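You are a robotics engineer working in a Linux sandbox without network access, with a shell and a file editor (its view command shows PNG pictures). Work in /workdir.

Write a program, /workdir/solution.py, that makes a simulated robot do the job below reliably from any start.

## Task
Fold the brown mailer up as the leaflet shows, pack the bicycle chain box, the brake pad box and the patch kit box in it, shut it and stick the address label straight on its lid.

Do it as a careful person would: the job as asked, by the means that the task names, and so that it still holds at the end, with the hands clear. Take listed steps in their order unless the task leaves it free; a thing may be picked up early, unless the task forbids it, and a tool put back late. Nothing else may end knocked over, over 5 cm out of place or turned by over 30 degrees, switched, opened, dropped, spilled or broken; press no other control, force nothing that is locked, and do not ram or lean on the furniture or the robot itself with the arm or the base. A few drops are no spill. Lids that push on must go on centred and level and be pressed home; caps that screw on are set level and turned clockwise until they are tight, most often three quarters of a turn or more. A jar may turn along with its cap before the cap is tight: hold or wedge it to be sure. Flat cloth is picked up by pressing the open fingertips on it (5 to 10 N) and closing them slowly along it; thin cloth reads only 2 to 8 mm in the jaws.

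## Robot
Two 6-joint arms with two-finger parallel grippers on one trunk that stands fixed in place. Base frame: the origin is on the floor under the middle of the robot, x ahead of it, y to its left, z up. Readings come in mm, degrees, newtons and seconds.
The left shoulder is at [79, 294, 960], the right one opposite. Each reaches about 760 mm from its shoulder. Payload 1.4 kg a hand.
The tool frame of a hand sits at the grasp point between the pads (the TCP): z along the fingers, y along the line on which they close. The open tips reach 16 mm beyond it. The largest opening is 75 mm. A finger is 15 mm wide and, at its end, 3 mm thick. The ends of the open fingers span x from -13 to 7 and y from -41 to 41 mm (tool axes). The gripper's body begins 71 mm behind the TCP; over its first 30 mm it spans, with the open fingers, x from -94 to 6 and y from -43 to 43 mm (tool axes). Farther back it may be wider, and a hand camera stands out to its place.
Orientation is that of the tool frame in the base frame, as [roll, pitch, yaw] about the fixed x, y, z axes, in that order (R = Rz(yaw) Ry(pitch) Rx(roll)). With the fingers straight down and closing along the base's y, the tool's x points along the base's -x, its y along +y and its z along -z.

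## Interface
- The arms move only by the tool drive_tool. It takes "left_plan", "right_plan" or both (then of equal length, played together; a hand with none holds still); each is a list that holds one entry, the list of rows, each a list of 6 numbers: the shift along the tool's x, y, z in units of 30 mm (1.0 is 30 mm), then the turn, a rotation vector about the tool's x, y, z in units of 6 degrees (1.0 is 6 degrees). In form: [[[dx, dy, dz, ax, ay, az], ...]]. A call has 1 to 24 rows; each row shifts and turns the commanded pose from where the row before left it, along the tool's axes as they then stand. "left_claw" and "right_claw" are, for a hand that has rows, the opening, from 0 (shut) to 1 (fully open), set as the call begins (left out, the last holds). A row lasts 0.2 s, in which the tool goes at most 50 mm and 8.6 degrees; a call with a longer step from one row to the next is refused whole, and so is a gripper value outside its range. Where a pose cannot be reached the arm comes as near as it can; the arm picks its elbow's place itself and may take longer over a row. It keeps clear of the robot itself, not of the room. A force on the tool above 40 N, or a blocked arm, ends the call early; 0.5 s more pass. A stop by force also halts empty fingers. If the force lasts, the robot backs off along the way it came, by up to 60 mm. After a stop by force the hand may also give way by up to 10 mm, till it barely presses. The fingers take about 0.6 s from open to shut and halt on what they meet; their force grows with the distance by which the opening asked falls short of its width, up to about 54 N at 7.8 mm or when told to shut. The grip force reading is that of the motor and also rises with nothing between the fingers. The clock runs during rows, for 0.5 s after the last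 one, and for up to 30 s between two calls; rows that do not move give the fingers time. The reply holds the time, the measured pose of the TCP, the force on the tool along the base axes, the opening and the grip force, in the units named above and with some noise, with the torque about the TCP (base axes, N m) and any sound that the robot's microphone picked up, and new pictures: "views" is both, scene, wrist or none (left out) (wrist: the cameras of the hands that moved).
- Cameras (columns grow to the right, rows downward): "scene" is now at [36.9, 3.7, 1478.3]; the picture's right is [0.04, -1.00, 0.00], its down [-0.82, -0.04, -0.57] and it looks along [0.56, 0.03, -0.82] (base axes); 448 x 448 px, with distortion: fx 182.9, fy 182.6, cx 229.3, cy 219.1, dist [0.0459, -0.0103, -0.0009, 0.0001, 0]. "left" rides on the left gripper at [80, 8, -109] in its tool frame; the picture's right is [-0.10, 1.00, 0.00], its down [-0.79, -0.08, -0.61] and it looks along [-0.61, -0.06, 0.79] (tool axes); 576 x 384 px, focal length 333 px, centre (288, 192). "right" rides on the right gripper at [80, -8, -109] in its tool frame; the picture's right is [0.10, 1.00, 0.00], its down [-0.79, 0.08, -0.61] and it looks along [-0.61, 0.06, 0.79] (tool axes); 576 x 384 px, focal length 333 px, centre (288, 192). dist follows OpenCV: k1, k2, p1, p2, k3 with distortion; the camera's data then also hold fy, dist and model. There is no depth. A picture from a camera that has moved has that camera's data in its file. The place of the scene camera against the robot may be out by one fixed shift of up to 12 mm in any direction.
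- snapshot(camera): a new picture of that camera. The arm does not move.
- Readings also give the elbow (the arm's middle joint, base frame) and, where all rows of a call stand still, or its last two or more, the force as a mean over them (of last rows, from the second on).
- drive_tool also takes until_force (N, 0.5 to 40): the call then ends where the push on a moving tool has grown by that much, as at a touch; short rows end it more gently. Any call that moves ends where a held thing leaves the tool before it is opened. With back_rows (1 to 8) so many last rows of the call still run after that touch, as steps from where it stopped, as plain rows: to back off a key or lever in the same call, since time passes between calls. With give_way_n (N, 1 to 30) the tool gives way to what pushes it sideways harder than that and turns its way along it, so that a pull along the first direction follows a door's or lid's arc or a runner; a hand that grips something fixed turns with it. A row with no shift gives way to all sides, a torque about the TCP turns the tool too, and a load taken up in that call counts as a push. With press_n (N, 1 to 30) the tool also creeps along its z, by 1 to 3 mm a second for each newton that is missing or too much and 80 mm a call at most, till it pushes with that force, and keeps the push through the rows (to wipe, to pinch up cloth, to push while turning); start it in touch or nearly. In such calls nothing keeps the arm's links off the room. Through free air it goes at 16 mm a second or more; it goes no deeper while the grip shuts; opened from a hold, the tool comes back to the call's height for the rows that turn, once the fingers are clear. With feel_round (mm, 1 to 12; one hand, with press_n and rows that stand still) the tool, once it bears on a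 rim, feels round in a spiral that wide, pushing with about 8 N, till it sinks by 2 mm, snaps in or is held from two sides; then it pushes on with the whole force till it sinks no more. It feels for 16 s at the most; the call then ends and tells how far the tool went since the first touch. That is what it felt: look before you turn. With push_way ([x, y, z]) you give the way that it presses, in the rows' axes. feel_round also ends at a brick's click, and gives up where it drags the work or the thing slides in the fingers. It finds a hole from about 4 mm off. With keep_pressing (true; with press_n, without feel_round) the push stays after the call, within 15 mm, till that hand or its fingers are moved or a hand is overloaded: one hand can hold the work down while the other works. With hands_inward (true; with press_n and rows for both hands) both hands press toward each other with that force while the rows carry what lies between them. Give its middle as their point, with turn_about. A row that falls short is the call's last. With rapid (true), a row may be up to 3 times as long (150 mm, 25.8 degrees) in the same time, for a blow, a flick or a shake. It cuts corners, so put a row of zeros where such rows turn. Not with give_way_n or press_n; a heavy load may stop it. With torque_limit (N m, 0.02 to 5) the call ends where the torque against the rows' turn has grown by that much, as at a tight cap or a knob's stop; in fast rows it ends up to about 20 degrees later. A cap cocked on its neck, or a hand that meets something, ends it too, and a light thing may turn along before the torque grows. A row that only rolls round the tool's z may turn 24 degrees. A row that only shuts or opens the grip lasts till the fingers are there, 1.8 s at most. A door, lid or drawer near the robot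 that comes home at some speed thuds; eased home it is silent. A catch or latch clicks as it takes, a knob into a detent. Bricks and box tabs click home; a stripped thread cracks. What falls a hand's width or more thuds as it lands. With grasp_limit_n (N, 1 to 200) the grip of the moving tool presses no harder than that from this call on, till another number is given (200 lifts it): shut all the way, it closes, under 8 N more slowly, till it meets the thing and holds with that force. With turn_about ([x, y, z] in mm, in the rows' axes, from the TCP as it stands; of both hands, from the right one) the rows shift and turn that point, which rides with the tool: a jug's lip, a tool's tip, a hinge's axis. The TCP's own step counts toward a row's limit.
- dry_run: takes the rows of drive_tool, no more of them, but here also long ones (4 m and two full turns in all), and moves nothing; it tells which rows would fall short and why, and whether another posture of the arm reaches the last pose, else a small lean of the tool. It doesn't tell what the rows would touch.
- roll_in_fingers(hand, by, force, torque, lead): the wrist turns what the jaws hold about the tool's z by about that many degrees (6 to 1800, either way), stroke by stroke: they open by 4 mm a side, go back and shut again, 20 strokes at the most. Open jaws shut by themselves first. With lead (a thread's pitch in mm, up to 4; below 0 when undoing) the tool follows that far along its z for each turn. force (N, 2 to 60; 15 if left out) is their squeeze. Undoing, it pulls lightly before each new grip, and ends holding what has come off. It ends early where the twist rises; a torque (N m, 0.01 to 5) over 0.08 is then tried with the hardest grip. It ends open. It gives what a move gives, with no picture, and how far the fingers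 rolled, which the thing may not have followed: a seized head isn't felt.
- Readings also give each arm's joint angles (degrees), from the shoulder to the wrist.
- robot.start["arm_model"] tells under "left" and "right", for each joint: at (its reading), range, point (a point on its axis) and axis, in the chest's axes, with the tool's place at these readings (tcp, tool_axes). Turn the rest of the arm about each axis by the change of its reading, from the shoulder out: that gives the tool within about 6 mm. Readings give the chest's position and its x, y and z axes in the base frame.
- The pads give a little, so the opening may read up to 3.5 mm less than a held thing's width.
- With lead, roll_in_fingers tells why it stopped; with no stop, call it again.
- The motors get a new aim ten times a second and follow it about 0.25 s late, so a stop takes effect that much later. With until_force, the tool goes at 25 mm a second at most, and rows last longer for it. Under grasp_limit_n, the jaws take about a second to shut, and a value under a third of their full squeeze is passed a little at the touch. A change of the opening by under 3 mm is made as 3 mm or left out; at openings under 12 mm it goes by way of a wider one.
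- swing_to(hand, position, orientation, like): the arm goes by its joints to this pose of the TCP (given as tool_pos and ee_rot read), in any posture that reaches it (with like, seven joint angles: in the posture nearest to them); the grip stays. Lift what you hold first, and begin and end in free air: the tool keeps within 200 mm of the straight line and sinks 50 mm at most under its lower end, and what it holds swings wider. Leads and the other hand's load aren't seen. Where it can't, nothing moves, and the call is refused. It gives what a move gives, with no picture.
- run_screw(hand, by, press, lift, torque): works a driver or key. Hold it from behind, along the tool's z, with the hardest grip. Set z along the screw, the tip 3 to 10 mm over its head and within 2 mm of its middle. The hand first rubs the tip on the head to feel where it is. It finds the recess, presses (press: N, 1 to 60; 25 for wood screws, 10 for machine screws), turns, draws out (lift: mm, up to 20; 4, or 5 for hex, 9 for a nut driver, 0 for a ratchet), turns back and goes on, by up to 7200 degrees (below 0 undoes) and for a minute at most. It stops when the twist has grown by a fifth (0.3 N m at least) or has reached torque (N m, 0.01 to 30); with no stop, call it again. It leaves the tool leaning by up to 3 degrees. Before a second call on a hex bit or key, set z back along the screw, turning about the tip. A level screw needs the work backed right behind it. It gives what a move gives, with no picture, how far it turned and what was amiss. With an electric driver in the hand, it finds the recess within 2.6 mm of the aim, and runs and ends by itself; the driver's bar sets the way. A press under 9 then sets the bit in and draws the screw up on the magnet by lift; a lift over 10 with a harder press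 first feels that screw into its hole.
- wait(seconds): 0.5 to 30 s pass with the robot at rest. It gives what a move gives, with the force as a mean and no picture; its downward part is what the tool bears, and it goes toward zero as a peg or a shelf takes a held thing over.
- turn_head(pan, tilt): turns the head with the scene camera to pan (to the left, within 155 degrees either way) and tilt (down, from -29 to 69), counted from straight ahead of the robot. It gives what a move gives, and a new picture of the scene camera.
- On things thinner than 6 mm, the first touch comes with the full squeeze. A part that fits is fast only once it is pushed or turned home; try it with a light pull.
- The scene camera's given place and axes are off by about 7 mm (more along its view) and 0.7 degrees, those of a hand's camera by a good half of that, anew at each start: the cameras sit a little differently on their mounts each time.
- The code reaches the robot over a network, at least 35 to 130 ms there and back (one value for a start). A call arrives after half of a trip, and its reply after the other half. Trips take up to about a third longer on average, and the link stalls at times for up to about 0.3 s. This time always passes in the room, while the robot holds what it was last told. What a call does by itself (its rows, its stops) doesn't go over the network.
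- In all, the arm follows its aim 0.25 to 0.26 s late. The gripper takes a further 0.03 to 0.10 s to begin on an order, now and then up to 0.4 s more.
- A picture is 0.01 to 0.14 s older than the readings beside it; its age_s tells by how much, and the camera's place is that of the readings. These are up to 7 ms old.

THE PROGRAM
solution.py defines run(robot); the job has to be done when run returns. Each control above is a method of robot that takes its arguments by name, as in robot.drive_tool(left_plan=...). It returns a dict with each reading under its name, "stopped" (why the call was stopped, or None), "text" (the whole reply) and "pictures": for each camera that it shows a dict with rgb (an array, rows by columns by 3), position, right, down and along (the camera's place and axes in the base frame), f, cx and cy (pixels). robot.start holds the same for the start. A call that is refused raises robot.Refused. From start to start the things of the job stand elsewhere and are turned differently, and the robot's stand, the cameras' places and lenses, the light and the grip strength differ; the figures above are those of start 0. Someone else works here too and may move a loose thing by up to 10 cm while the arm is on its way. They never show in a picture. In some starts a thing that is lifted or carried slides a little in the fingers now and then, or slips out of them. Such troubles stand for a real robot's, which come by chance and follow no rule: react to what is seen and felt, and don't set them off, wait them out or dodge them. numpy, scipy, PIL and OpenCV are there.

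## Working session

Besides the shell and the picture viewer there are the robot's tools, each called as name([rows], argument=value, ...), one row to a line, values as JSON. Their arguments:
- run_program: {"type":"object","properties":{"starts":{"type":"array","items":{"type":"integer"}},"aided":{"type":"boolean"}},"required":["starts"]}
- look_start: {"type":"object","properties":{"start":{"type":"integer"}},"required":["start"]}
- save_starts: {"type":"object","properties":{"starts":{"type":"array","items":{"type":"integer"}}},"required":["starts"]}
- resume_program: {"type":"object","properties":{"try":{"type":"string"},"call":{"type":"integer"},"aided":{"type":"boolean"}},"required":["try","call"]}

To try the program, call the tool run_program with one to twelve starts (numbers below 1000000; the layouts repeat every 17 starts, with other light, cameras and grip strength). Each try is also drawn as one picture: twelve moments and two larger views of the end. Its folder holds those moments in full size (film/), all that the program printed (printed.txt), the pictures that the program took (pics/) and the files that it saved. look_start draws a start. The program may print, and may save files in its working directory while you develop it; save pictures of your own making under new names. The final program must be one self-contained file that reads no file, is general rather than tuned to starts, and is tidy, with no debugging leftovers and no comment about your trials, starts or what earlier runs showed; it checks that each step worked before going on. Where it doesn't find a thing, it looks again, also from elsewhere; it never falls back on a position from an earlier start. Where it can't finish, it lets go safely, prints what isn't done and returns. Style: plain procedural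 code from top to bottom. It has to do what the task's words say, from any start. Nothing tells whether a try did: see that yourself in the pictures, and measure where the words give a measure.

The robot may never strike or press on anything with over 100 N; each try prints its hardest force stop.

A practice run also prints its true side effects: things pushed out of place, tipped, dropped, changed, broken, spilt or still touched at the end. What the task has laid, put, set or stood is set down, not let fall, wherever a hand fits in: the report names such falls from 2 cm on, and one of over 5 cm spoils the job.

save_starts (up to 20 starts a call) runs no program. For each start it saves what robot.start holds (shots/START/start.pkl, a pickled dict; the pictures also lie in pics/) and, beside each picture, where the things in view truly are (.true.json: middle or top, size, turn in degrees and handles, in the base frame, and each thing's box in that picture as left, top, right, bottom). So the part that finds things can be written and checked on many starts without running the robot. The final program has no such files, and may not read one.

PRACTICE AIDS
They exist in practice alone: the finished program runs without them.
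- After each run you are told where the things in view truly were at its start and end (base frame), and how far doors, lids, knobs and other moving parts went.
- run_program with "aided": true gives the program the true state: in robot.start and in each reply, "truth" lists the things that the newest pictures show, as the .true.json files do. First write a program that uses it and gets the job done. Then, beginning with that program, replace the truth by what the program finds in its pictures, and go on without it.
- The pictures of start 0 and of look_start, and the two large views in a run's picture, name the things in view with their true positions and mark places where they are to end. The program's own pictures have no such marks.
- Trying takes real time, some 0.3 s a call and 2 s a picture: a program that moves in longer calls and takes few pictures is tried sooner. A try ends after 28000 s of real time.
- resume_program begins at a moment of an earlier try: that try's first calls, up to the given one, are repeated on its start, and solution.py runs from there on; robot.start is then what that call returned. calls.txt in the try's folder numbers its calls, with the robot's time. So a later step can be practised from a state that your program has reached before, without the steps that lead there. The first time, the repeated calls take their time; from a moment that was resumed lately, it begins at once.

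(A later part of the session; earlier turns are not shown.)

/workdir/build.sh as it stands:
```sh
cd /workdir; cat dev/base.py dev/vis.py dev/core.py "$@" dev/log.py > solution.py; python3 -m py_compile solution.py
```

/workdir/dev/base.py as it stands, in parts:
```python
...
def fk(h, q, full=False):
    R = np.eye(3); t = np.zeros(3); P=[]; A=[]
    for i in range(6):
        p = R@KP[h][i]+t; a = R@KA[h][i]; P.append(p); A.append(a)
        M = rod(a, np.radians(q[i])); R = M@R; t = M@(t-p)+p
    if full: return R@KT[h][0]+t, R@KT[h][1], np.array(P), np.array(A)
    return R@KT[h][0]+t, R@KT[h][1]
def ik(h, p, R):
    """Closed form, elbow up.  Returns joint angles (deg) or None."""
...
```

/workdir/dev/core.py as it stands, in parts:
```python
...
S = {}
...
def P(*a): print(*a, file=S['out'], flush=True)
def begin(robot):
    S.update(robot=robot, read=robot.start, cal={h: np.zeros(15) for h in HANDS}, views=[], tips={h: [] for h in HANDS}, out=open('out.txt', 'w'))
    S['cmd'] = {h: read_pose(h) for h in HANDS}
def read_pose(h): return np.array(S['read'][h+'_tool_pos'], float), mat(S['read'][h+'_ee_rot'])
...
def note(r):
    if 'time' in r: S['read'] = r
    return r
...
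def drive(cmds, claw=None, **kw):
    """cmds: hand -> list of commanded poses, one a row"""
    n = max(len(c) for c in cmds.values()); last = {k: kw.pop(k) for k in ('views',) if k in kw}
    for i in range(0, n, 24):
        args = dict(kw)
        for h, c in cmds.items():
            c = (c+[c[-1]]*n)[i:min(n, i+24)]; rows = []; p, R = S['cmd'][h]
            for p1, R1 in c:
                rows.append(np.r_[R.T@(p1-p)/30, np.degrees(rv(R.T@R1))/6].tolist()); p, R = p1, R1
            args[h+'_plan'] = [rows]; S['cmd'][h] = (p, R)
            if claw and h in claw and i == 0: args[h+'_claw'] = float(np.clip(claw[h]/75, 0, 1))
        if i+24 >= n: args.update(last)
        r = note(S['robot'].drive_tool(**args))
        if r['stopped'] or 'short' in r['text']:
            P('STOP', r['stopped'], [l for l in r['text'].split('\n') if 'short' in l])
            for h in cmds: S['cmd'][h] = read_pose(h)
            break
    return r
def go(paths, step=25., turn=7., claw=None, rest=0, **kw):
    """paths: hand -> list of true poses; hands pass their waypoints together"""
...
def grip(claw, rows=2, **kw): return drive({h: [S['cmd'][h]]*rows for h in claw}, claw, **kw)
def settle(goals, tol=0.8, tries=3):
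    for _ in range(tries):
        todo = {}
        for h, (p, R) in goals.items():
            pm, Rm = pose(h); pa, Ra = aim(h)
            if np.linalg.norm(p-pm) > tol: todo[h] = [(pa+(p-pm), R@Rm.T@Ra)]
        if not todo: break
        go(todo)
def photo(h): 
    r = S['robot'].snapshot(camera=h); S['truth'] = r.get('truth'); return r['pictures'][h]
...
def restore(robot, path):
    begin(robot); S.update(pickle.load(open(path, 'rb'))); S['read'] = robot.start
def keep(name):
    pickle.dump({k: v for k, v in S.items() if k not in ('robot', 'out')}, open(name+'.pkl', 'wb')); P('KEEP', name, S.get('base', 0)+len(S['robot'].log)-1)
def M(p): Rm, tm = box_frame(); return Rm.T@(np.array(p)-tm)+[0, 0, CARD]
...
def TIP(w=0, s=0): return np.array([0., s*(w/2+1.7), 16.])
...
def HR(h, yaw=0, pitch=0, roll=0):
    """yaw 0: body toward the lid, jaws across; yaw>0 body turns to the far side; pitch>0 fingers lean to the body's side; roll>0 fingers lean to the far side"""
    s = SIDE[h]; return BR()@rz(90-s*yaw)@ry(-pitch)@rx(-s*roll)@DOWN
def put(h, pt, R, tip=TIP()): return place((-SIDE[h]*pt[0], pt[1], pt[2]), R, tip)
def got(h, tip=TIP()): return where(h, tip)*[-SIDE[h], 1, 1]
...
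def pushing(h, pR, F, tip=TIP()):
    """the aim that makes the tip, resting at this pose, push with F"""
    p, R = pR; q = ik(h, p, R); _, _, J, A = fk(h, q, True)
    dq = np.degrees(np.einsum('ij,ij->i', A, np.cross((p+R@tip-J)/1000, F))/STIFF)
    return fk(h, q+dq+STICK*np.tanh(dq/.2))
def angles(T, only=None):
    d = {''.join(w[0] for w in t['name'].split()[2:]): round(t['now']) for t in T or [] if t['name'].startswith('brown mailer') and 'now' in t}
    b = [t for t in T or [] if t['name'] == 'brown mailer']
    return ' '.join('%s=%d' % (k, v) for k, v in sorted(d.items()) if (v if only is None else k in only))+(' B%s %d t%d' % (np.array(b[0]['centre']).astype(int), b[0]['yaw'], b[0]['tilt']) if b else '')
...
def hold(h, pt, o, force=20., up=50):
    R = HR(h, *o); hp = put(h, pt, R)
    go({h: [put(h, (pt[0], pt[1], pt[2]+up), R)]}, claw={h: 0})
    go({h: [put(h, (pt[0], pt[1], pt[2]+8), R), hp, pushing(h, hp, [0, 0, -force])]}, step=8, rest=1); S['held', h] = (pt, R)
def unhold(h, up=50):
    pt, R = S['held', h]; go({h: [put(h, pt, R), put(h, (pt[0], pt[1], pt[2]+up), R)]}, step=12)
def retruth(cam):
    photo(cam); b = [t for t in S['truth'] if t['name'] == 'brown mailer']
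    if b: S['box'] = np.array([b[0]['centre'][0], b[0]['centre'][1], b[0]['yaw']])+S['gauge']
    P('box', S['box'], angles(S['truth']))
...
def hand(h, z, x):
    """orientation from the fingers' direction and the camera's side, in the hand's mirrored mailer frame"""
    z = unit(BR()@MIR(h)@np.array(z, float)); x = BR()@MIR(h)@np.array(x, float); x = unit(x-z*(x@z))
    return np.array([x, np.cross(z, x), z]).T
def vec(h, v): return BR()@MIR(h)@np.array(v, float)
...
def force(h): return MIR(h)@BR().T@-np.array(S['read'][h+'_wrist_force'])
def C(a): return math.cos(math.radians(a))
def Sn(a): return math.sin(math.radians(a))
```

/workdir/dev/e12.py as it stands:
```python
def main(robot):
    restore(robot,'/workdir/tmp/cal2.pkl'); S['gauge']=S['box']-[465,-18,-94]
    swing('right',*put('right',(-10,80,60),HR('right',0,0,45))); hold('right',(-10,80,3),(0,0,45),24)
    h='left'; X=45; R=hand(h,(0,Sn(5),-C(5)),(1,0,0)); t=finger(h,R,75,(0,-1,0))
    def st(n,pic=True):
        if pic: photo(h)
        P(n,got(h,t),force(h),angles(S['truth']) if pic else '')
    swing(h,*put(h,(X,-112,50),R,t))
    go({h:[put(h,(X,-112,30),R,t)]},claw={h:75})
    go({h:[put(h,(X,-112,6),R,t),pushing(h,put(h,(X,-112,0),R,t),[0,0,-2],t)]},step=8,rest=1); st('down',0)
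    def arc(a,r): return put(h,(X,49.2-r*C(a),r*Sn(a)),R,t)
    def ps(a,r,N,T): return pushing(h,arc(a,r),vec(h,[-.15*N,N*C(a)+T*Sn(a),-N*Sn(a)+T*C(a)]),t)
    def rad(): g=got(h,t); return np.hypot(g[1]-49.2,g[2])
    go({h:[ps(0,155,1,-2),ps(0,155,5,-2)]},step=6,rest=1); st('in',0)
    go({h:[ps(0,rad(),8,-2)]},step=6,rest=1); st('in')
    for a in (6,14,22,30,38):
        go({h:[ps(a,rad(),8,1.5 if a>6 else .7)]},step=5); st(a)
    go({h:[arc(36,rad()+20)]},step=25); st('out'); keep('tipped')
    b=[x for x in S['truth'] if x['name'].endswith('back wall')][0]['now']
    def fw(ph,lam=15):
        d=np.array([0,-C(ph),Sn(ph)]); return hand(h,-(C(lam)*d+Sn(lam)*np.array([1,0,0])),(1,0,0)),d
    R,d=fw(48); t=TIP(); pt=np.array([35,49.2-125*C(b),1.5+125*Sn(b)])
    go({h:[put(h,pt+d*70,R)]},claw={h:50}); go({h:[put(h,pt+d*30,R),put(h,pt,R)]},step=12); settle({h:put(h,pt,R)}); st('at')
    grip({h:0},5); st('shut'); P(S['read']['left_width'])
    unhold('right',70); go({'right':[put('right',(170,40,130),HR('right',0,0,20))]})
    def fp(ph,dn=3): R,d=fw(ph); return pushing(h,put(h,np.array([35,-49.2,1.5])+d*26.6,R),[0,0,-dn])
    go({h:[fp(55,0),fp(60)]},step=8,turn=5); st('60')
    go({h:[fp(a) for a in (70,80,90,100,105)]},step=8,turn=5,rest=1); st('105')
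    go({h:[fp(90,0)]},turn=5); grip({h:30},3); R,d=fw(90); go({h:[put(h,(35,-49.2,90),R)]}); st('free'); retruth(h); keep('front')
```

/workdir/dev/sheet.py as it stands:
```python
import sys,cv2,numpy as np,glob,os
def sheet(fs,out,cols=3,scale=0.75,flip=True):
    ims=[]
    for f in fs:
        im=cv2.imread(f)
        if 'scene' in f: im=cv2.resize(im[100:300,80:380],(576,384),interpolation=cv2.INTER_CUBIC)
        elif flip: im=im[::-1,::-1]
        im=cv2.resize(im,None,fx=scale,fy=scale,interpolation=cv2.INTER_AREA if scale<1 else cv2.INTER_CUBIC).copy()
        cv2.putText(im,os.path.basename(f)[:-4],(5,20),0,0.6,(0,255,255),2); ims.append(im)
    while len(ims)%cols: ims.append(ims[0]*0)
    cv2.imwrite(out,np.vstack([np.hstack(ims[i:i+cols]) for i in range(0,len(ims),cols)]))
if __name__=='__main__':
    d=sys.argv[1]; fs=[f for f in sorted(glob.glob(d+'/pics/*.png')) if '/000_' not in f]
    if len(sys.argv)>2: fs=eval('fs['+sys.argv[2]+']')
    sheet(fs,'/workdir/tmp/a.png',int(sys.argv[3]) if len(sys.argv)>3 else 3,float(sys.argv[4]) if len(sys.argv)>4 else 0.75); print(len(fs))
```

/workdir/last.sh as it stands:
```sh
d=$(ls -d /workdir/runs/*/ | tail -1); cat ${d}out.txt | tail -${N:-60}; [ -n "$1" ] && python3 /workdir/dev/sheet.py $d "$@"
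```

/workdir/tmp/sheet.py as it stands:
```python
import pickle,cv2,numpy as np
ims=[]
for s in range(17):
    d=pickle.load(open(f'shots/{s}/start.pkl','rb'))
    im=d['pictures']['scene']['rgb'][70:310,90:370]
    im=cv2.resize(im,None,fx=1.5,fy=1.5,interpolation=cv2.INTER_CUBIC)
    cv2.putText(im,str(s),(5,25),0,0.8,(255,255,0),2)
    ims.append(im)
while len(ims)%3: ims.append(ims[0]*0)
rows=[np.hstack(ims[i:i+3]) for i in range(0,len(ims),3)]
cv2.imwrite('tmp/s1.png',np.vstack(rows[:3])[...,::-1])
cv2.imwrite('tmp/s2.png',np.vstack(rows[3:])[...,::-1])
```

```bash
cd /workdir && sh last.sh
```

```text
down [  44.2 -114.2    0.4] [-0.1  0.9 -3.3] 
in [  45.  -104.3    1.4] [ 1.   3.6 -1.6] 
in [  45.9 -103.1    1.3] [-3.   9.6  0. ]  B[465 -19 752] -94 t0
6 [  46.1 -102.1   12.2] [-0.1  7.2  1.2] bw=4 fw=1 low=1 row=1 B[465 -19 755] -94 t4
14 [ 46.5 -98.7  34.3] [-0.7  8.5  0.6] bw=11 fw=4 low=2 row=2 B[466 -19 761] -94 t11
22 [ 46.6 -93.8  50.9] [-0.2  8.  -0.1] bw=16 fw=7 low=2 row=2 B[467 -19 765] -94 t16
30 [ 46.7 -83.1  75. ] [-2.5  9.9 -1.7] bw=26 fw=7 low=2 row=2 B[471 -19 773] -94 t26
38 [ 46.7 -71.7  92.2] [-3.3  9.6 -2.9] bw=34 fw=7 low=2 row=2 B[474 -19 779] -94 t34
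out [ 44.5 -90.5  99.7] [ 3.6 -3.8  0.6] bw=7 low=2 row=2 B[466 -19 758] -94 t7
KEEP tipped 50
at [ 35.8 -78.8  19.4] [ -6.1  21.7 -25.1] bw=7 low=2 row=2 B[466 -19 758] -94 t7
STOP stopped in row 1 (left hand): the force on the tool passed its limit at 48 N (the readings are from after the stop); the commanded pose is now the measured one []
shut [ 34.4 -72.4  16.9] [ 1.1 -0.9  1.1] bw=7 fw=17 low=1 row=1 B[468 -19 757] -94 t7
29.5
60 [ 38.6 -76.3  10.4] [-0.6  1.5 -2.5] bw=7 fw=17 low=1 row=1 B[467 -19 755] -95 t4
105 [ 35.8 -43.1  19.7] [-1.7  3.5 -2.8] bw=8 fw=56 low=1 row=1 B[496 -24 752] -93 t0
STOP stopped in row 4 (left hand): the held thing left the tool; the commanded pose is now the measured one []
free [ 36.4 -49.6  85.4] [-3.   3.4  0.3] bw=11 fw=26 B[495 -21 761] -94 t11
box [482.4 -25.6 -94.7] bw=11 fw=26 B[495 -21 761] -94 t11
KEEP front 69
```

```bash
cd /workdir && python3 - <<'E'
s=open('dev/e12.py').read()
s=s.replace("""    for a in (6,14,22,30,38):
        go({h:[ps(a,rad(),8,1.5 if a>6 else .7)]},step=5); st(a)
    go({h:[arc(36,rad()+20)]},step=25); st('out'); keep('tipped')
""","""    for a in (6,14,22,30,38,46):
        go({h:[ps(a,rad(),7,1.5 if a>6 else .7)]},step=5)
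    st(46); robot.wait(seconds=3); st('w')
    for a in (40,34,28):
        go({h:[ps(a,rad(),5,.5)]},step=5); st(a)
    go({h:[arc(28,rad()+20)]},step=25); st('out'); robot.wait(seconds=5); st('w'); keep('tipped')
""").replace("b=[x for x in S['truth'] if x['name'].endswith('back wall')][0]['now']","b=[x for x in S['truth'] if x['name'].endswith('back wall')][0]['now']\n    if b<14: return")
s=s.replace("claw={h:50}","claw={h:40}").replace("go({h:[fp(90,0)]},turn=5); grip","go({h:[fp(90,0)]},turn=5); st('90'); grip")
open('dev/e12.py','w').write(s)
E
sh build.sh dev/e12.py
```

```text
(no output)
```

resume_program(try="009_start2", call=28, aided=true)

```text
start 2: the program ran to its end; ended at 95 s after 47 calls; force stops 0; side effects: none; picture: runs/018_start2/film.png
truly, at the start (base frame, mm): brown mailer middle [465.0, -18.0, 751.0], turned -94.0 degrees; bicycle chain box middle [426.0, 272.0, 760.0], turned 103.0 degrees; brown mailer inside top [469.0, -19.0, 753.0], turned -94.0 degrees; patch kit box middle [453.0, -437.0, 760.0], turned 0.0 degrees; address label middle [599.0, -314.0, 826.0], turned -80.0 degrees; brown mailer right front ear middle [382.0, -118.0, 751.0], turned to -0.0 degrees (shut 90.0, open 0.0); brown mailer right inner wall middle [452.0, -195.0, 751.0], turned to -0.0 degrees (shut 90.0, open 0.0); brown mailer right wall top middle [454.0, -165.0, 751.0], turned to -0.0 degrees (shut 90.0, open 0.0); brown mailer left front ear middle [398.0, 93.0, 751.0], turned to -0.0 degrees (shut 90.0, open 0.0); brown mailer right outer wall middle [456.0, -134.0, 751.0], turned to -0.0 degrees (shut 90.0, open 0.0); brown mailer front wall middle [389.0, -13.0, 751.0], turned to 0.0 degrees (shut 90.0, open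 0.0); brown mailer left outer wall middle [474.0, 97.0, 751.0], turned to -0.0 degrees (shut 90.0, open 0.0); brown mailer left wall top middle [476.0, 128.0, 751.0], turned to -0.0 degrees (shut 90.0, open 0.0); brown mailer left inner wall middle [478.0, 158.0, 751.0], turned to -0.0 degrees (shut 90.0, open 0.0); brown mailer right back ear middle [532.0, -130.0, 751.0], turned to 0.0 degrees (shut 90.0, open 0.0); brown mailer left back ear middle [548.0, 82.0, 751.0], turned to 0.0 degrees (shut 90.0, open 0.0)
truly, at the end (base frame, mm): brown mailer middle [478.0, -19.0, 765.0], turned -95.0 degrees; bicycle chain box middle [426.0, 272.0, 760.0], turned 103.0 degrees; brown mailer inside top [482.0, -20.0, 765.0], turned -95.0 degrees; brake pad box middle [596.0, 279.0, 759.0], turned 172.0 degrees; patch kit box middle [453.0, -437.0, 760.0], turned 0.0 degrees; address label middle [599.0, -314.0, 826.0], turned -80.0 degrees; brown mailer front wall middle [421.0, -14.0, 803.0], turned to 52.0 degrees (shut 90.0, open 0.0); brown mailer left front ear middle [430.0, 91.0, 802.0], turned to -0.0 degrees (shut 90.0, open 0.0); brown mailer left outer wall middle [488.0, 96.0, 765.0], turned to 0.7 degrees (shut 90.0, open 0.0); brown mailer right inner wall middle [463.0, -195.0, 766.0], turned to -0.0 degrees (shut 90.0, open 0.0); brown mailer right wall top middle [465.0, -166.0, 765.0], turned to -0.0 degrees (shut 90.0, open 0.0); brown mailer right front ear middle [412.0, -120.0, 802.0], turned to -0.0 degrees (shut 90.0, open 0.0); brown mailer right outer wall middle [468.0, -135.0, 765.0], turned to 0.4 degrees (shut 90.0, open 0.0); brown mailer left wall top middle [491.0, 127.0, 766.0], turned to -0.0 degrees (shut 90.0, open 0.0); brown mailer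 right back ear middle [542.0, -131.0, 752.0], turned to 0.1 degrees (shut 90.0, open 0.0); brown mailer left inner wall middle [494.0, 157.0, 766.0], turned to -0.0 degrees (shut 90.0, open 0.0)
truly, parts that move: brown mailer right front ear turns from 90 (shut) to 0 (open) degrees: -0 at the start, -0 to -0 on the way, -0 at the end; brown mailer right inner wall turns from 90 (shut) to 0 (open) degrees: -0 at the start, -0 to -0 on the way, -0 at the end; brown mailer right wall top turns from 90 (shut) to 0 (open) degrees: -0 at the start, -0 to -0 on the way, -0 at the end; brown mailer left front ear turns from 90 (shut) to 0 (open) degrees: -0 at the start, -0 to -0 on the way, -0 at the end; brown mailer right outer wall turns from 90 (shut) to 0 (open) degrees: -0 at the start, -0 to 3 on the way, 0.4 at the end; brown mailer front wall turns from 90 (shut) to 0 (open) degrees: 0 at the start, 0 to 103.6 on the way, 52 at the end; brown mailer left outer wall turns from 90 (shut) to 0 (open) degrees: -0 at the start, -0 to 3 on the way, 0.7 at the end; brown mailer left wall top turns from 90 (shut) to 0 (open) degrees: -0 at the start, -0 to -0 on the way, -0 at the end
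```

```bash
cd /workdir && sh last.sh
```

```text
down [  43.7 -113.5    0.5] [ 1.  -0.3 -4.5] 
in [  44.9 -104.3    1.3] [-2.1  6.1 -0.5] 
in [  45.4 -102.7    1.4] [-2.   8.6  0.2]  B[465 -18 752] -94 t0
46 [ 46.4 -56.9 109.2] [-5.1 11.9 -2.2] bw=43 fw=7 low=3 row=3 B[479 -19 785] -94 t43
w [ 46.4 -56.9 109.2] [-5.1 11.9 -2.2] bw=43 fw=7 low=3 row=3 B[479 -19 785] -94 t43
40 [ 46.  -71.3  94.6] [ 2.9 -0.8 -4.5] bw=35 fw=5 low=3 row=3 B[475 -19 780] -94 t36
34 [ 45.9 -79.4  82.7] [ 2.7 -0.2 -2. ] bw=30 fw=4 low=3 row=3 B[473 -19 777] -94 t31
28 [ 45.6 -86.2  70.7] [-4.   7.9 -2.7] bw=26 fw=3 low=3 row=3 B[471 -19 773] -94 t26
out [  43.6 -102.9   79.4] [ 2.3 -1.7 -0.6] bw=19 fw=1 low=3 row=3 B[469 -19 767] -94 t19
w [  43.6 -102.9   79.4] [ 2.3 -1.7 -0.6] bw=18 fw=1 low=3 row=3 B[469 -19 767] -94 t19
KEEP tipped 57
at [ 34.9 -68.8  41.1] [-1.6  1.3 -0.1] bw=18 fw=1 low=3 row=3 B[469 -19 767] -94 t19
shut [ 34.4 -64.7  45.2] [-1.7  1.9 -1.9] bw=14 fw=32 low=3 row=3 B[468 -19 763] -94 t14
2.4
60 [ 33.1 -58.4  27.9] [-0.7  0.4 -2.7] bw=15 fw=55 low=1 row=1 B[472 -20 754] -95 t3
105 [ 33.6 -39.7  26.3] [-0.9  2.3 -1.9] bw=15 fw=104 low=1 B[471 -20 752] -94 t0
90 [ 32.9 -45.   29. ] [ 2.1 -4.7 -0.4] bw=15 fw=89 low=1 B[471 -20 752] -94 t0
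free [ 36.6 -51.3  85.7] [ 0.7 -0.9  0.7] fw=52 low=1 B[478 -19 765] -95 t16
box [465.4 -23.6 -95.7] fw=52 low=1 B[478 -19 765] -95 t16
KEEP front 75
```

```bash
cd /workdir && python3 - <<'E'
s=open('dev/core.py').read()
s=s.replace("""        args = dict(kw)
""","""        args = dict(kw); ends = {}
""").replace("args[h+'_plan'] = [rows]; S['cmd'][h] = (p, R)","args[h+'_plan'] = [rows]; ends[h] = (p, R)")
s=s.replace("""        r = note(S['robot'].drive_tool(**args))
""","""        r = note(S['robot'].drive_tool(**args)); S['cmd'].update(ends)
""")
s+='''def again(robot, run, call):
    begin(robot); S.update(pickle.loads(pickle.load(open('/workdir/runs/%s/states.pkl' % run, 'rb'))[call])); S['base'] = call
    if 'time' in robot.start: S['read'] = robot.start
def mark(name): P('MARK', name, S.get('base', 0)+len(S['robot'].log)-1)
def true(key):
    return [t['now'] for t in S['truth'] if 'now' in t and ''.join(w[0] for w in t['name'].split()[2:]) == key][0]
'''
open('dev/core.py','w').write(s)
open('dev/log.py','w').write('''def light(v):
    if isinstance(v, dict): return {k: light(x) for k, x in v.items() if k not in ('rgb', 'robot', 'out', 'text')}
    if isinstance(v, (list, tuple)): return type(v)(light(x) for x in v)
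    return v
class Log:
    """Development only: records every call and its reply."""
    def __init__(s, robot):
        s.r = robot; s.log = [('start', {}, robot.start)]; s.start = robot.start; s.Refused = robot.Refused; s.states = {}
    def state(s): s.states[S.get('base', 0)+len(s.log)-1] = pickle.dumps(light(S))
    def __getattr__(s, n):
        f = getattr(s.r, n)
        def g(**k):
            s.state(); r = f(**k); s.log.append((n, k, r)); return r
        return g
    def save(s):
        s.state(); pickle.dump(s.log, open('log.pkl', 'wb')); pickle.dump(s.states, open('states.pkl', 'wb'))
def run(robot):
    L = Log(robot)
    try: main(L)
    except Exception:
        import traceback; P(traceback.format_exc()[-900:])
    finally: L.save()
''')
E
cat > dev/e13.py <<'E'
def main(robot):
    restore(robot,'/workdir/runs/018_start2/front.pkl'); S['base']=75
    h='left'; t=TIP()
    def st(n,pic=True):
        if pic: photo(h)
        P(n,got(h,t),force(h),angles(S['truth']) if pic else '')
    R=hand(h,(0,Sn(35),-C(35)),(1,0,0))
    go({h:[put(h,(60,-100,120),R)]},claw={h:0})
    hold('right',(60,30,3),(0,0,45),22,up=70); retruth(h); st('held')
    def ap(a,r=42,off=4.5):
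        ln=np.interp(a,[50,110,170],[40,10,0]); R=hand(h,(0,Sn(ln),-C(ln)),(1,0,0)); n=np.array([0,-Sn(a),-C(a)])
        return put(h,np.array([50,-49.2,1.5])+r*np.array([0,-C(a),Sn(a)])+off*n,R),n
    def ps(a,F): p,n=ap(a); return pushing(h,p,vec(h,-n*F))
    go({h:[put(h,(50,-125,50),ap(50)[0][1]),ap(35)[0]]},step=15)
    cur=50
    for top in (80,105,130,155,175):
        go({h:[ps(a,6) for a in np.linspace(cur,top,6)]},step=8,rest=1); st('top%d'%top); m=true('fw')
        cur=top*.5
        go({h:[ps(a,f) for a,f in zip(np.linspace(top,cur-12,6),np.linspace(3,0,6))]},step=8,rest=1); st(' back')
    robot.wait(seconds=20); st('w')
E
sh build.sh dev/e13.py
```

```text
(no output)
```

resume_program(try="018_start2", call=75, aided=true)

```text
start 2: the program ran to its end; ended at 171 s after 29 calls; force stops 0; side effects: spares mailer is still touched; picture: runs/019_start2/film.png
truly, at the start (base frame, mm): brown mailer middle [465.0, -18.0, 751.0], turned -94.0 degrees; bicycle chain box middle [426.0, 272.0, 760.0], turned 103.0 degrees; brown mailer inside top [469.0, -19.0, 753.0], turned -94.0 degrees; patch kit box middle [453.0, -437.0, 760.0], turned 0.0 degrees; address label middle [599.0, -314.0, 826.0], turned -80.0 degrees; brown mailer right front ear middle [382.0, -118.0, 751.0], turned to -0.0 degrees (shut 90.0, open 0.0); brown mailer right inner wall middle [452.0, -195.0, 751.0], turned to -0.0 degrees (shut 90.0, open 0.0); brown mailer right wall top middle [454.0, -165.0, 751.0], turned to -0.0 degrees (shut 90.0, open 0.0); brown mailer left front ear middle [398.0, 93.0, 751.0], turned to -0.0 degrees (shut 90.0, open 0.0); brown mailer right outer wall middle [456.0, -134.0, 751.0], turned to -0.0 degrees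 (shut 90.0, open 0.0); brown mailer front wall middle [389.0, -13.0, 751.0], turned to 0.0 degrees (shut 90.0, open 0.0); brown mailer left outer wall middle [474.0, 97.0, 751.0], turned to -0.0 degrees (shut 90.0, open 0.0); brown mailer left wall top middle [476.0, 128.0, 751.0], turned to -0.0 degrees (shut 90.0, open 0.0); brown mailer left inner wall middle [478.0, 158.0, 751.0], turned to -0.0 degrees (shut 90.0, open 0.0); brown mailer right back ear middle [532.0, -130.0, 751.0], turned to 0.0 degrees (shut 90.0, open 0.0); brown mailer left back ear middle [548.0, 82.0, 751.0], turned to 0.0 degrees (shut 90.0, open 0.0)
truly, at the end (base frame, mm): brown mailer middle [476.0, -19.0, 751.0], turned -95.0 degrees; brown mailer inside top [480.0, -19.0, 753.0], turned -95.0 degrees; brake pad box middle [596.0, 279.0, 759.0], turned 172.0 degrees; address label middle [599.0, -314.0, 826.0], turned -80.0 degrees; brown mailer right back ear middle [540.0, -131.0, 759.0], turned to 0.1 degrees (shut 90.0, open 0.0); brown mailer right outer wall middle [465.0, -135.0, 752.0], turned to 0.4 degrees (shut 90.0, open 0.0); brown mailer front wall middle [406.0, -13.0, 769.0], turned to 39.6 degrees (shut 90.0, open 0.0); brown mailer left front ear middle [417.0, 93.0, 768.0], turned to -0.0 degrees (shut 90.0, open 0.0); brown mailer right wall top middle [462.0, -165.0, 752.0], turned to -0.0 degrees (shut 90.0, open 0.0); brown mailer back wall middle [551.0, -26.0, 759.0], turned to 16.0 degrees (shut 90.0, open 0.0); brown mailer left outer wall middle [487.0, 96.0, 752.0], turned to 0.6 degrees (shut 90.0, open 0.0); brown mailer right front ear middle [397.0, -118.0, 768.0], turned to -0.0 degrees (shut 90.0, open 0.0); brown mailer right inner wall middle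 [460.0, -195.0, 752.0], turned to -0.0 degrees (shut 90.0, open 0.0); brown mailer right lid wing middle [614.0, -129.0, 780.0], turned to 0.1 degrees (shut 90.0, open 0.0); brown mailer left wall top middle [489.0, 127.0, 752.0], turned to -0.0 degrees (shut 90.0, open 0.0); brown mailer lid middle [623.0, -33.0, 780.0], turned to -0.2 degrees (shut 90.0, open 0.0)
truly, parts that move: brown mailer right front ear turns from 90 (shut) to 0 (open) degrees: -0 at the start, -0 to -0 on the way, -0 at the end; brown mailer right inner wall turns from 90 (shut) to 0 (open) degrees: -0 at the start, -0 to -0 on the way, -0 at the end; brown mailer right wall top turns from 90 (shut) to 0 (open) degrees: -0 at the start, -0 to -0 on the way, -0 at the end; brown mailer left front ear turns from 90 (shut) to 0 (open) degrees: -0 at the start, -0 to -0 on the way, -0 at the end; brown mailer right outer wall turns from 90 (shut) to 0 (open) degrees: -0 at the start, -0 to 3 on the way, 0.4 at the end; brown mailer front wall turns from 90 (shut) to 0 (open) degrees: 0 at the start, 0 to 103.6 on the way, 39.6 at the end; brown mailer left outer wall turns from 90 (shut) to 0 (open) degrees: -0 at the start, -0 to 3 on the way, 0.6 at the end; brown mailer left wall top turns from 90 (shut) to 0 (open) degrees: -0 at the start, -0 to -0 on the way, -0 at the end
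```

```bash
cd /workdir && sh last.sh
```

```text
box [463.4 -23.6 -95.7] bw=16 fw=52 low=1 B[476 -19 751] -95 t0
held [ 59.6 -97.6 118.4] [ 0.9 -1.  -0.3] bw=16 fw=52 low=1 B[476 -19 751] -95 t0
top80 [ 40.8 -21.5  73.4] [ 0.1  1.3 -0.2] bw=16 fw=52 low=1 B[476 -19 751] -95 t0
 back [ 46.3 -82.2  25.3] [-0.  -0.5  0.8] bw=16 fw=32 low=1 B[476 -19 751] -95 t0
top105 [43.6 -4.8 59.2] [-0.4  1.1 -0.1] bw=16 fw=40 low=1 B[476 -19 751] -95 t0
 back [ 47.6 -80.1  30.1] [-0.8 -0.2 -0.9] bw=16 fw=39 low=1 B[476 -19 751] -95 t0
top130 [46.9  2.4 36. ] [-0.5  1.  -0.4] bw=16 fw=40 low=1 B[476 -19 751] -95 t0
 back [ 50.6 -78.1  30. ] [-1.4  1.3 -0.3] bw=16 fw=40 low=1 B[476 -19 751] -95 t0
top155 [49.9 -2.8  8. ] [-0.4  2.4 -0.3] bw=16 fw=40 low=1 B[476 -19 751] -95 t0
 back [ 51.  -70.2  35.7] [ 0.3 -0.4 -0.6] bw=16 fw=40 low=1 B[476 -19 751] -95 t0
top175 [50.4 -5.7  2. ] [-3.5  6.8 -3.7] bw=16 fw=40 low=1 B[476 -19 751] -95 t0
 back [ 50.4 -63.3  37.8] [ 0.7 -0.8  1.5] bw=16 fw=40 low=1 B[476 -19 751] -95 t0
w [ 50.4 -63.3  37.8] [ 0.7 -0.8  1.5] bw=16 fw=40 low=1 B[476 -19 751] -95 t0
```

```bash
cd /workdir && cat > dev/e14.py <<'E'
def main(robot):
    restore(robot,'/workdir/runs/018_start2/tipped.pkl'); S['base']=57
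    h='left'; t=TIP(); b=18
    def st(n,pic=True):
        if pic: photo(h)
        P(n,got(h,t),force(h),angles(S['truth']) if pic else '')
    def fw(ph,lam=20):
        d=np.array([0,-C(ph),Sn(ph)]); return hand(h,-(C(lam)*d+Sn(lam)*np.array([1,0,0])),(1,0,0)),d
    R,d=fw(48); pt=np.array([45,49.2-125*C(b),1.5+125*Sn(b)])
    go({h:[put(h,pt+d*70,R)]},claw={h:40}); go({h:[put(h,pt+d*30,R),put(h,pt,R)]},step=12); settle({h:put(h,pt,R)})
    grip({h:0},5); unhold('right',70); go({'right':[put('right',(190,0,130),HR('right',0,0,20))]})
    def fp(ph,dn=3,r=26.6): R,d=fw(ph); return pushing(h,put(h,np.array([45,-49.2,1.5])+d*r,R),[0,0,-dn])
    go({h:[fp(55,0),fp(60)]},step=8,turn=5); S['box']=np.array([400,0,-90.]); go({h:[fp(60,-1),fp(60)]},step=10); retruth(h)
    hold('right',(130,0,3),(0,0,30),15); mark('pinched')
    cur=60
    for top in (80,105,125,140):
        go({h:[fp(a) for a in np.linspace(cur,top,6)]},step=8,turn=5,rest=1); st('top%d'%top); P(S['read']['left_ft_torque'])
        cur=top-30
        go({h:[fp(a) for a in np.linspace(top,cur,6)]},step=8,turn=5,rest=1); st(' back')
        grip({h:60},5); st(' open'); robot.wait(seconds=5); st(' w'); cur=true('fw')
        go({h:[fp(cur,0)]},step=8,turn=5); grip({h:0},5)
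E
sh build.sh dev/e14.py
```

```text
(no output)
```

resume_program(try="018_start2", call=57, aided=true)

```text
start 2: the program ran to its end; ended at 150 s after 44 calls; force stops 0; side effects: spares mailer front is still touched; spares mailer right side is still touched; picture: runs/020_start2/film.png
truly, at the start (base frame, mm): brown mailer middle [465.0, -18.0, 751.0], turned -94.0 degrees; bicycle chain box middle [426.0, 272.0, 760.0], turned 103.0 degrees; brown mailer inside top [469.0, -19.0, 753.0], turned -94.0 degrees; patch kit box middle [453.0, -437.0, 760.0], turned 0.0 degrees; address label middle [599.0, -314.0, 826.0], turned -80.0 degrees; brown mailer right front ear middle [382.0, -118.0, 751.0], turned to -0.0 degrees (shut 90.0, open 0.0); brown mailer right inner wall middle [452.0, -195.0, 751.0], turned to -0.0 degrees (shut 90.0, open 0.0); brown mailer right wall top middle [454.0, -165.0, 751.0], turned to -0.0 degrees (shut 90.0, open 0.0); brown mailer left front ear middle [398.0, 93.0, 751.0], turned to -0.0 degrees (shut 90.0, open 0.0); brown mailer right outer wall middle [456.0, -134.0, 751.0], turned to -0.0 degrees (shut 90.0, open 0.0); brown mailer front wall middle [389.0, -13.0, 751.0], turned to 0.0 degrees (shut 90.0, open 0.0); brown mailer left outer wall middle [474.0, 97.0, 751.0], turned to -0.0 degrees (shut 90.0, open 0.0); brown mailer left wall top middle [476.0, 128.0, 751.0], turned to -0.0 degrees (shut 90.0, open 0.0); brown mailer left inner wall middle [478.0, 158.0, 751.0], turned to -0.0 degrees (shut 90.0, open 0.0); brown mailer right back ear middle [532.0, -130.0, 751.0], turned to 0.0 degrees (shut 90.0, open 0.0); brown mailer left back ear middle [548.0, 82.0, 751.0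], turned to 0.0 degrees (shut 90.0, open 0.0)
truly, at the end (base frame, mm): brown mailer middle [412.0, 4.0, 752.0], turned -86.0 degrees; bicycle chain box middle [426.0, 272.0, 760.0], turned 103.0 degrees; brown mailer inside top [416.0, 5.0, 754.0], turned -86.0 degrees; brake pad box middle [596.0, 279.0, 759.0], turned 172.0 degrees; address label middle [599.0, -314.0, 826.0], turned -80.0 degrees; brown mailer right wall top middle [421.0, -142.0, 752.0], turned to 1.3 degrees (shut 90.0, open 0.0); brown mailer right outer wall middle [419.0, -111.0, 751.0], turned to 0.6 degrees (shut 90.0, open 0.0); brown mailer right inner wall middle [423.0, -172.0, 752.0], turned to 0.5 degrees (shut 90.0, open 0.0); brown mailer left front ear middle [343.0, 106.0, 776.0], turned to -0.0 degrees (shut 90.0, open 0.0); brown mailer front wall middle [350.0, 0.0, 776.0], turned to 60.6 degrees (shut 90.0, open 0.0); brown mailer right front ear middle [357.0, -106.0, 774.0], turned to -0.0 degrees (shut 90.0, open 0.0); brown mailer right back ear middle [493.0, -97.0, 759.0], turned to 0.1 degrees (shut 90.0, open 0.0); brown mailer left outer wall middle [404.0, 120.0, 754.0], turned to 0.4 degrees (shut 90.0, open 0.0); brown mailer left wall top middle [402.0, 151.0, 755.0], turned to -0.0 degrees (shut 90.0, open 0.0); brown mailer left inner wall middle [400.0, 181.0, 755.0], turned to -0.0 degrees (shut 90.0, open 0.0); brown mailer left back ear middle [479.0, 115.0, 761.0], turned to 0.2 degrees (shut 90.0, open 0.0)
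truly, parts that move: brown mailer right front ear turns from 90 (shut) to 0 (open) degrees: -0 at the start, -0 to -0 on the way, -0 at the end; brown mailer right inner wall turns from 90 (shut) to 0 (open) degrees: -0 at the start, -0 to 0.5 on the way, 0.5 at the end; brown mailer right wall top turns from 90 (shut) to 0 (open) degrees: -0 at the start, -0 to 2.7 on the way, 1.3 at the end; brown mailer left front ear turns from 90 (shut) to 0 (open) degrees: -0 at the start, -0 to -0 on the way, -0 at the end; brown mailer right outer wall turns from 90 (shut) to 0 (open) degrees: -0 at the start, -2.4 to 3 on the way, 0.6 at the end; brown mailer front wall turns from 90 (shut) to 0 (open) degrees: 0 at the start, 0 to 122.4 on the way, 60.6 at the end; brown mailer left outer wall turns from 90 (shut) to 0 (open) degrees: -0 at the start, -0 to 3 on the way, 0.4 at the end; brown mailer left wall top turns from 90 (shut) to 0 (open) degrees: -0 at the start, -0 to -0 on the way, -0 at the end
```

```bash
cd /workdir && sh last.sh
```

```text
box [408.4  -0.6 -89.7] bw=16 fw=55 low=1 row=1 B[421   4 754] -89 t3
MARK pinched 70
top80 [ 45.4 -57.9  26. ] [-1.7  1.5 -3.4] bw=16 fw=80 low=1 rwt=1 B[419   5 751] -89 t0
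[-0.19, -0.18, -0.07]
 back [ 45.  -70.2  21.3] [-3.8  4.3 -8.6] fw=50 low=1 rwt=1 B[419   5 751] -89 t0
STOP None ["left hand out of reach, approached as far as the arm can: row 1 (row 1: the arm can't take that pose from this posture; short by 0.0 mm and 4.0 degrees)"]
 open [ 45.6 -69.   22.8] [ 0.9 -0.7 -0.8] fw=40 low=1 rwt=1 B[419   5 751] -89 t0
 w [ 45.6 -69.   22.8] [ 0.9 -0.7 -0.8] fw=40 low=1 rwt=1 B[419   5 751] -89 t0
STOP None ["left hand out of reach, approached as far as the arm can: row 1 (row 1: the arm would meet the robot's body; short by 5.0 mm and 1.0 degrees)"]
top105 [ 52.6 -70.9  12.8] [ 0.6 -0.1 -2.1] fw=37 low=1 rwt=1 B[418   5 751] -89 t0
[0.22, -0.1, 0.01]
 back [ 52.3 -57.8  18.6] [-2.1 -1.  -6.9] fw=77 low=1 rwt=1 B[420   4 751] -89 t0
STOP None ["left hand out of reach, approached as far as the arm can: row 1 (row 1: the arm can't take that pose from this posture; short by 0.0 mm and 4.0 degrees)"]
 open [ 52.2 -57.   19.6] [ 0.1 -0.3  0.4] fw=52 low=1 rwt=1 B[420   4 751] -89 t0
 w [ 52.2 -57.   19.6] [ 0.1 -0.3  0.4] fw=52 low=1 rwt=1 B[420   4 751] -89 t0
top125 [ 49.6 -45.7  18.6] [-1.9 -0.9 -9.1] bw=16 fw=122 rwt=1 B[418   4 751] -88 t0
[0.03, -0.03, 0.05]
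 back [ 48.6 -55.9  22. ] [ -2.9   1.5 -10.7] fw=93 rwt=1 B[418   4 751] -88 t0
STOP None ["left hand out of reach, approached as far as the arm can: row 1 (row 1: the arm can't take that pose from this posture; short by 0.0 mm and 4.0 degrees)"]
 open [ 48.5 -54.7  23.5] [ 0.2 -0.7  0.7] fw=63 rwt=1 B[418   4 751] -88 t0
 w [ 48.5 -54.7  23.5] [ 0.2 -0.7  0.7] fw=63 rwt=1 B[418   4 751] -88 t0
Traceback (most recent call last):
  File "solution.py", line 358, in run
    try: main(L)
         ~~~~^^^
  File "solution.py", line 335, in main
    go({h:[fp(a) for a in np.linspace(cur,top,6)]},step=8,turn=5,rest=1); st('top%d'%top); P(S['read']['left_ft_torque'])
           ~~^^^
  File "solution.py", line 330, in fp
    def fp(ph,dn=3,r=26.6): R,d=fw(ph); return pushing(h,put(h,np.array([45,-49.2,1.5])+d*r,R),[0,0,-dn])
                                               ~~~~~~~^^^^^^^^^^^^^^^^^^^^^^^^^^^^^^^^^^^^^^^^^^^^^^^^^^^
  File "solution.py", line 282, in pushing
    p, R = pR; q = ik(h, p, R); _, _, J, A = fk(h, q, True)
                                             ~~^^^^^^^^^^^^
  File "solution.py", line 26, in fk
    M = rod(a, np.radians(q[i])); R = M@R; t = M@(t-p)+p
                          ~^^^
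TypeError: 'NoneType' object is not subscriptable
```

```bash
cd /workdir
cat >> dev/core.py <<'E'
def lag(h):
    """how far the joints trail their command, degrees"""
    return ik(h, *S['cmd'][h])-ik(h, *read_pose(h))
def led(h, pR, d):
    q = ik(h, *pR)
    if q is None: raise RuntimeError('out of reach %s %s' % (h, M(pR[0])))
    return fk(h, q+d)
def track(h, poses, gain=1., most=(4, 6, 5, 16, 14, 8), **kw):
    """follows the poses one by one, leading the command by the lag that the load causes"""
    for pR in poses:
        r = go({h: [led(h, pR, np.clip(lag(h)*gain, -np.array(most), most))]}, **kw)
        if r['stopped']: break
    return r
E
cat > dev/e15.py <<'E'
def main(robot):
    again(robot,'020_start2',70)
    h='left'; t=TIP()
    def st(n,pic=True):
        if pic: photo(h)
        P(n,got(h,t),force(h),angles(S['truth']) if pic else '')
    def fw(ph,lam=20):
        d=np.array([0,-C(ph),Sn(ph)]); return hand(h,-(C(lam)*d+Sn(lam)*np.array([1,0,0])),(1,0,0)),d
    def fp(ph,dn=3,r=26.6): R,d=fw(ph); return pushing(h,put(h,np.array([45,-49.2,1.5])+d*r,R),[0,0,-dn])
    go({h:[fp(a) for a in (70,80,90,100)]},step=8,turn=5); go({h:[fp(80,0),fp(65,0)]},step=8,turn=5); grip({h:30},3)
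    R,d=fw(65); go({h:[put(h,np.array([45,-49.2,1.5])+d*80,R)]}); retruth(h)
    def V(l): return hand(h,(0,Sn(l),-C(l)),(1,0,0))
    go({h:[put(h,(50,-110,70),V(30)),put(h,(50,-95,28),V(30))]},claw={h:0}); st('ready')
    for y,z,l in [(-80,28,30),(-68,32,25),(-55,36,20),(-42,38,15),(-30,36,10),(-20,30,5),(-13,22,0),(-9,14,0),(-8,8,0),(-8,4,0),(-8,2,0)]:
        track(h,[put(h,(50,y,z),V(l))]); st((y,z))
    go({h:[put(h,(50,-9,14),V(0)),put(h,(50,-20,30),V(5)),put(h,(50,-42,38),V(15)),put(h,(50,-75,38),V(20))]},step=8); st('back'); robot.wait(seconds=20); st('w'); mark('flat')
E
sh build.sh dev/e15.py
```

```text
(no output)
```

resume_program(try="020_start2", call=70, aided=true)

```text
start 2: the program ran to its end; ended at 140 s after 33 calls; force stops 0; side effects: spares mailer right side is still touched; picture: runs/021_start2/film.png
truly, at the start (base frame, mm): brown mailer middle [465.0, -18.0, 751.0], turned -94.0 degrees; bicycle chain box middle [426.0, 272.0, 760.0], turned 103.0 degrees; brown mailer inside top [469.0, -19.0, 753.0], turned -94.0 degrees; patch kit box middle [453.0, -437.0, 760.0], turned 0.0 degrees; address label middle [599.0, -314.0, 826.0], turned -80.0 degrees; brown mailer right front ear middle [382.0, -118.0, 751.0], turned to -0.0 degrees (shut 90.0, open 0.0); brown mailer right inner wall middle [452.0, -195.0, 751.0], turned to -0.0 degrees (shut 90.0, open 0.0); brown mailer right wall top middle [454.0, -165.0, 751.0], turned to -0.0 degrees (shut 90.0, open 0.0); brown mailer left front ear middle [398.0, 93.0, 751.0], turned to -0.0 degrees (shut 90.0, open 0.0); brown mailer right outer wall middle [456.0, -134.0, 751.0], turned to -0.0 degrees (shut 90.0, open 0.0); brown mailer front wall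 middle [389.0, -13.0, 751.0], turned to 0.0 degrees (shut 90.0, open 0.0); brown mailer left outer wall middle [474.0, 97.0, 751.0], turned to -0.0 degrees (shut 90.0, open 0.0); brown mailer left wall top middle [476.0, 128.0, 751.0], turned to -0.0 degrees (shut 90.0, open 0.0); brown mailer left inner wall middle [478.0, 158.0, 751.0], turned to -0.0 degrees (shut 90.0, open 0.0); brown mailer right back ear middle [532.0, -130.0, 751.0], turned to 0.0 degrees (shut 90.0, open 0.0); brown mailer left back ear middle [548.0, 82.0, 751.0], turned to 0.0 degrees (shut 90.0, open 0.0)
truly, at the end (base frame, mm): brown mailer middle [453.0, 1.0, 751.0], turned -102.0 degrees; brown mailer inside top [457.0, 1.0, 753.0], turned -102.0 degrees; brake pad box middle [596.0, 279.0, 759.0], turned 172.0 degrees; patch kit box middle [453.0, -437.0, 760.0], turned 0.0 degrees; brown mailer right wall top middle [422.0, -142.0, 752.0], turned to 1.2 degrees (shut 90.0, open 0.0); brown mailer right outer wall middle [428.0, -112.0, 751.0], turned to -0.0 degrees (shut 90.0, open 0.0); brown mailer right inner wall middle [415.0, -171.0, 752.0], turned to 0.5 degrees (shut 90.0, open 0.0); brown mailer front wall middle [393.0, 14.0, 776.0], turned to 63.0 degrees (shut 90.0, open 0.0); brown mailer right front ear middle [371.0, -89.0, 775.0], turned to -0.0 degrees (shut 90.0, open 0.0); brown mailer right back ear middle [503.0, -118.0, 759.0], turned to 0.1 degrees (shut 90.0, open 0.0); brown mailer left front ear middle [416.0, 118.0, 775.0], turned to -0.0 degrees (shut 90.0, open 0.0); brown mailer right lid wing middle [577.0, -125.0, 780.0], turned to 0.1 degrees (shut 90.0, open 0.0); brown mailer back wall middle [527.0, -15.0, 759.0], turned to 16.1 degrees (shut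 90.0, open 0.0); brown mailer left outer wall middle [478.0, 115.0, 752.0], turned to 0.0 degrees (shut 90.0, open 0.0); brown mailer left wall top middle [484.0, 145.0, 752.0], turned to 0.0 degrees (shut 90.0, open 0.0); brown mailer left inner wall middle [491.0, 174.0, 752.0], turned to -0.0 degrees (shut 90.0, open 0.0)
truly, parts that move: brown mailer right front ear turns from 90 (shut) to 0 (open) degrees: -0 at the start, -0 to -0 on the way, -0 at the end; brown mailer right inner wall turns from 90 (shut) to 0 (open) degrees: -0 at the start, -0 to 0.5 on the way, 0.5 at the end; brown mailer right wall top turns from 90 (shut) to 0 (open) degrees: -0 at the start, -0 to 2.7 on the way, 1.2 at the end; brown mailer left front ear turns from 90 (shut) to 0 (open) degrees: -0 at the start, -0 to -0 on the way, -0 at the end; brown mailer right outer wall turns from 90 (shut) to 0 (open) degrees: -0 at the start, -2.4 to 3 on the way, -0 at the end; brown mailer front wall turns from 90 (shut) to 0 (open) degrees: 0 at the start, 0 to 113.1 on the way, 63 at the end; brown mailer left outer wall turns from 90 (shut) to 0 (open) degrees: -0 at the start, -0 to 3 on the way, 0 at the end; brown mailer left wall top turns from 90 (shut) to 0 (open) degrees: -0 at the start, -0 to -0 on the way, 0 at the end
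```

```bash
cd /workdir && sh last.sh
```

```text
box [405.4   0.4 -89.7] fw=49 rwt=1 B[418   5 751] -89 t0
ready [ 47.3 -95.8  31.5] [-0.4  1.9 -1.3] bw=16 fw=49 rwt=1 B[418   5 751] -89 t0
(-80, 28) [ 55.2 -82.2  24.8] [-3.   1.5 -0.3] fw=50 rwt=1 B[419   5 752] -89 t0
(-68, 32) [ 55.  -72.   31.4] [-1.1  3.7  0.4] fw=64 rwt=1 B[419   5 752] -89 t0
(-55, 36) [ 54.2 -58.2  34.8] [-4.6  5.3 -1.3] fw=80 rwt=1 B[419   5 751] -89 t0
(-42, 38) [ 54.9 -48.2  34.9] [-4.   4.4 -0.1] fw=87 rwt=1 B[422   5 752] -90 t0
(-30, 36) [ 52.6 -29.4  34.5] [-5.2  5.3 -0.6] bw=16 fw=94 row=1 rwt=1 B[434   5 752] -95 t1
(-20, 30) [ 51.5 -21.4  31.6] [-5.5  6.8 -1. ] bw=16 fw=101 rwt=1 B[438   4 752] -97 t0
(-13, 22) [ 47.1 -13.6  25.9] [-4.6  8.  -3.6] bw=16 fw=107 rwt=1 B[443   3 751] -98 t0
(-9, 14) [45.6 -9.2 17.8] [-1.7  3.7 -3.8] bw=16 fw=110 rwt=1 B[448   2 751] -100 t0
(-8, 8) [45.2 -6.3 10.6] [-0.   2.4 -4.1] bw=16 fw=111 rwt=1 B[452   2 751] -102 t0
(-8, 4) [46.1 -7.4  6.5] [-1.1  4.9 -4. ] bw=16 fw=112 rwt=1 B[453   1 751] -102 t0
(-8, 2) [47.1 -7.9  3.5] [ 1.4  2.  -4.8] bw=16 fw=113 rwt=1 B[453   1 751] -102 t0
back [ 49.2 -75.6  36.4] [ 2.7 -0.9  0.6] bw=16 fw=63 rwt=1 B[453   1 751] -102 t0
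w [ 49.2 -75.6  36.4] [ 2.7 -0.9  0.6] bw=16 fw=63 rwt=1 B[453   1 751] -102 t0
MARK flat 103
```

```bash
cd /workdir && cat > dev/e16.py <<'E'
def main(robot):
    again(robot,'020_start2',70)
    h='left'; t=TIP()
    def st(n,pic=True):
        if pic: photo(h)
        P(n,round(S['read']['time']),got(h,t),force(h),angles(S['truth']) if pic else '')
    def fw(ph,lam=10):
        d=np.array([0,-C(ph),Sn(ph)]); return hand(h,-(C(lam)*d+Sn(lam)*np.array([1,0,0])),(1,0,0)),d
    def fp(ph,dn=3,r=26.6): R,d=fw(ph,20); return pushing(h,put(h,np.array([45,-49.2,1.5])+d*r,R),[0,0,-dn])
    cur=60
    for top,n in ((105,0),(105,0),(105,5),(105,30),(105,60),(120,0),(120,30)):
        go({h:[fp(a) for a in np.linspace(cur,top,6)]},step=8,turn=5,rest=1)
        for i in range((n+29)//30): note(robot.wait(seconds=min(n,30)))
        st('top%d %d'%(top,n))
        cur=top-20
        go({h:[fp(a,1) for a in np.linspace(top,cur,6)]},step=8,turn=5,rest=1)
        for w in (10,20,32,45): grip({h:w},2)
        st(' open'); cur=max(62,true('fw'))
        go({h:[fp(cur,0)]},step=8,turn=5,claw={h:20}); grip({h:0},5)
E
sh build.sh dev/e16.py
```

```text
(no output)
```

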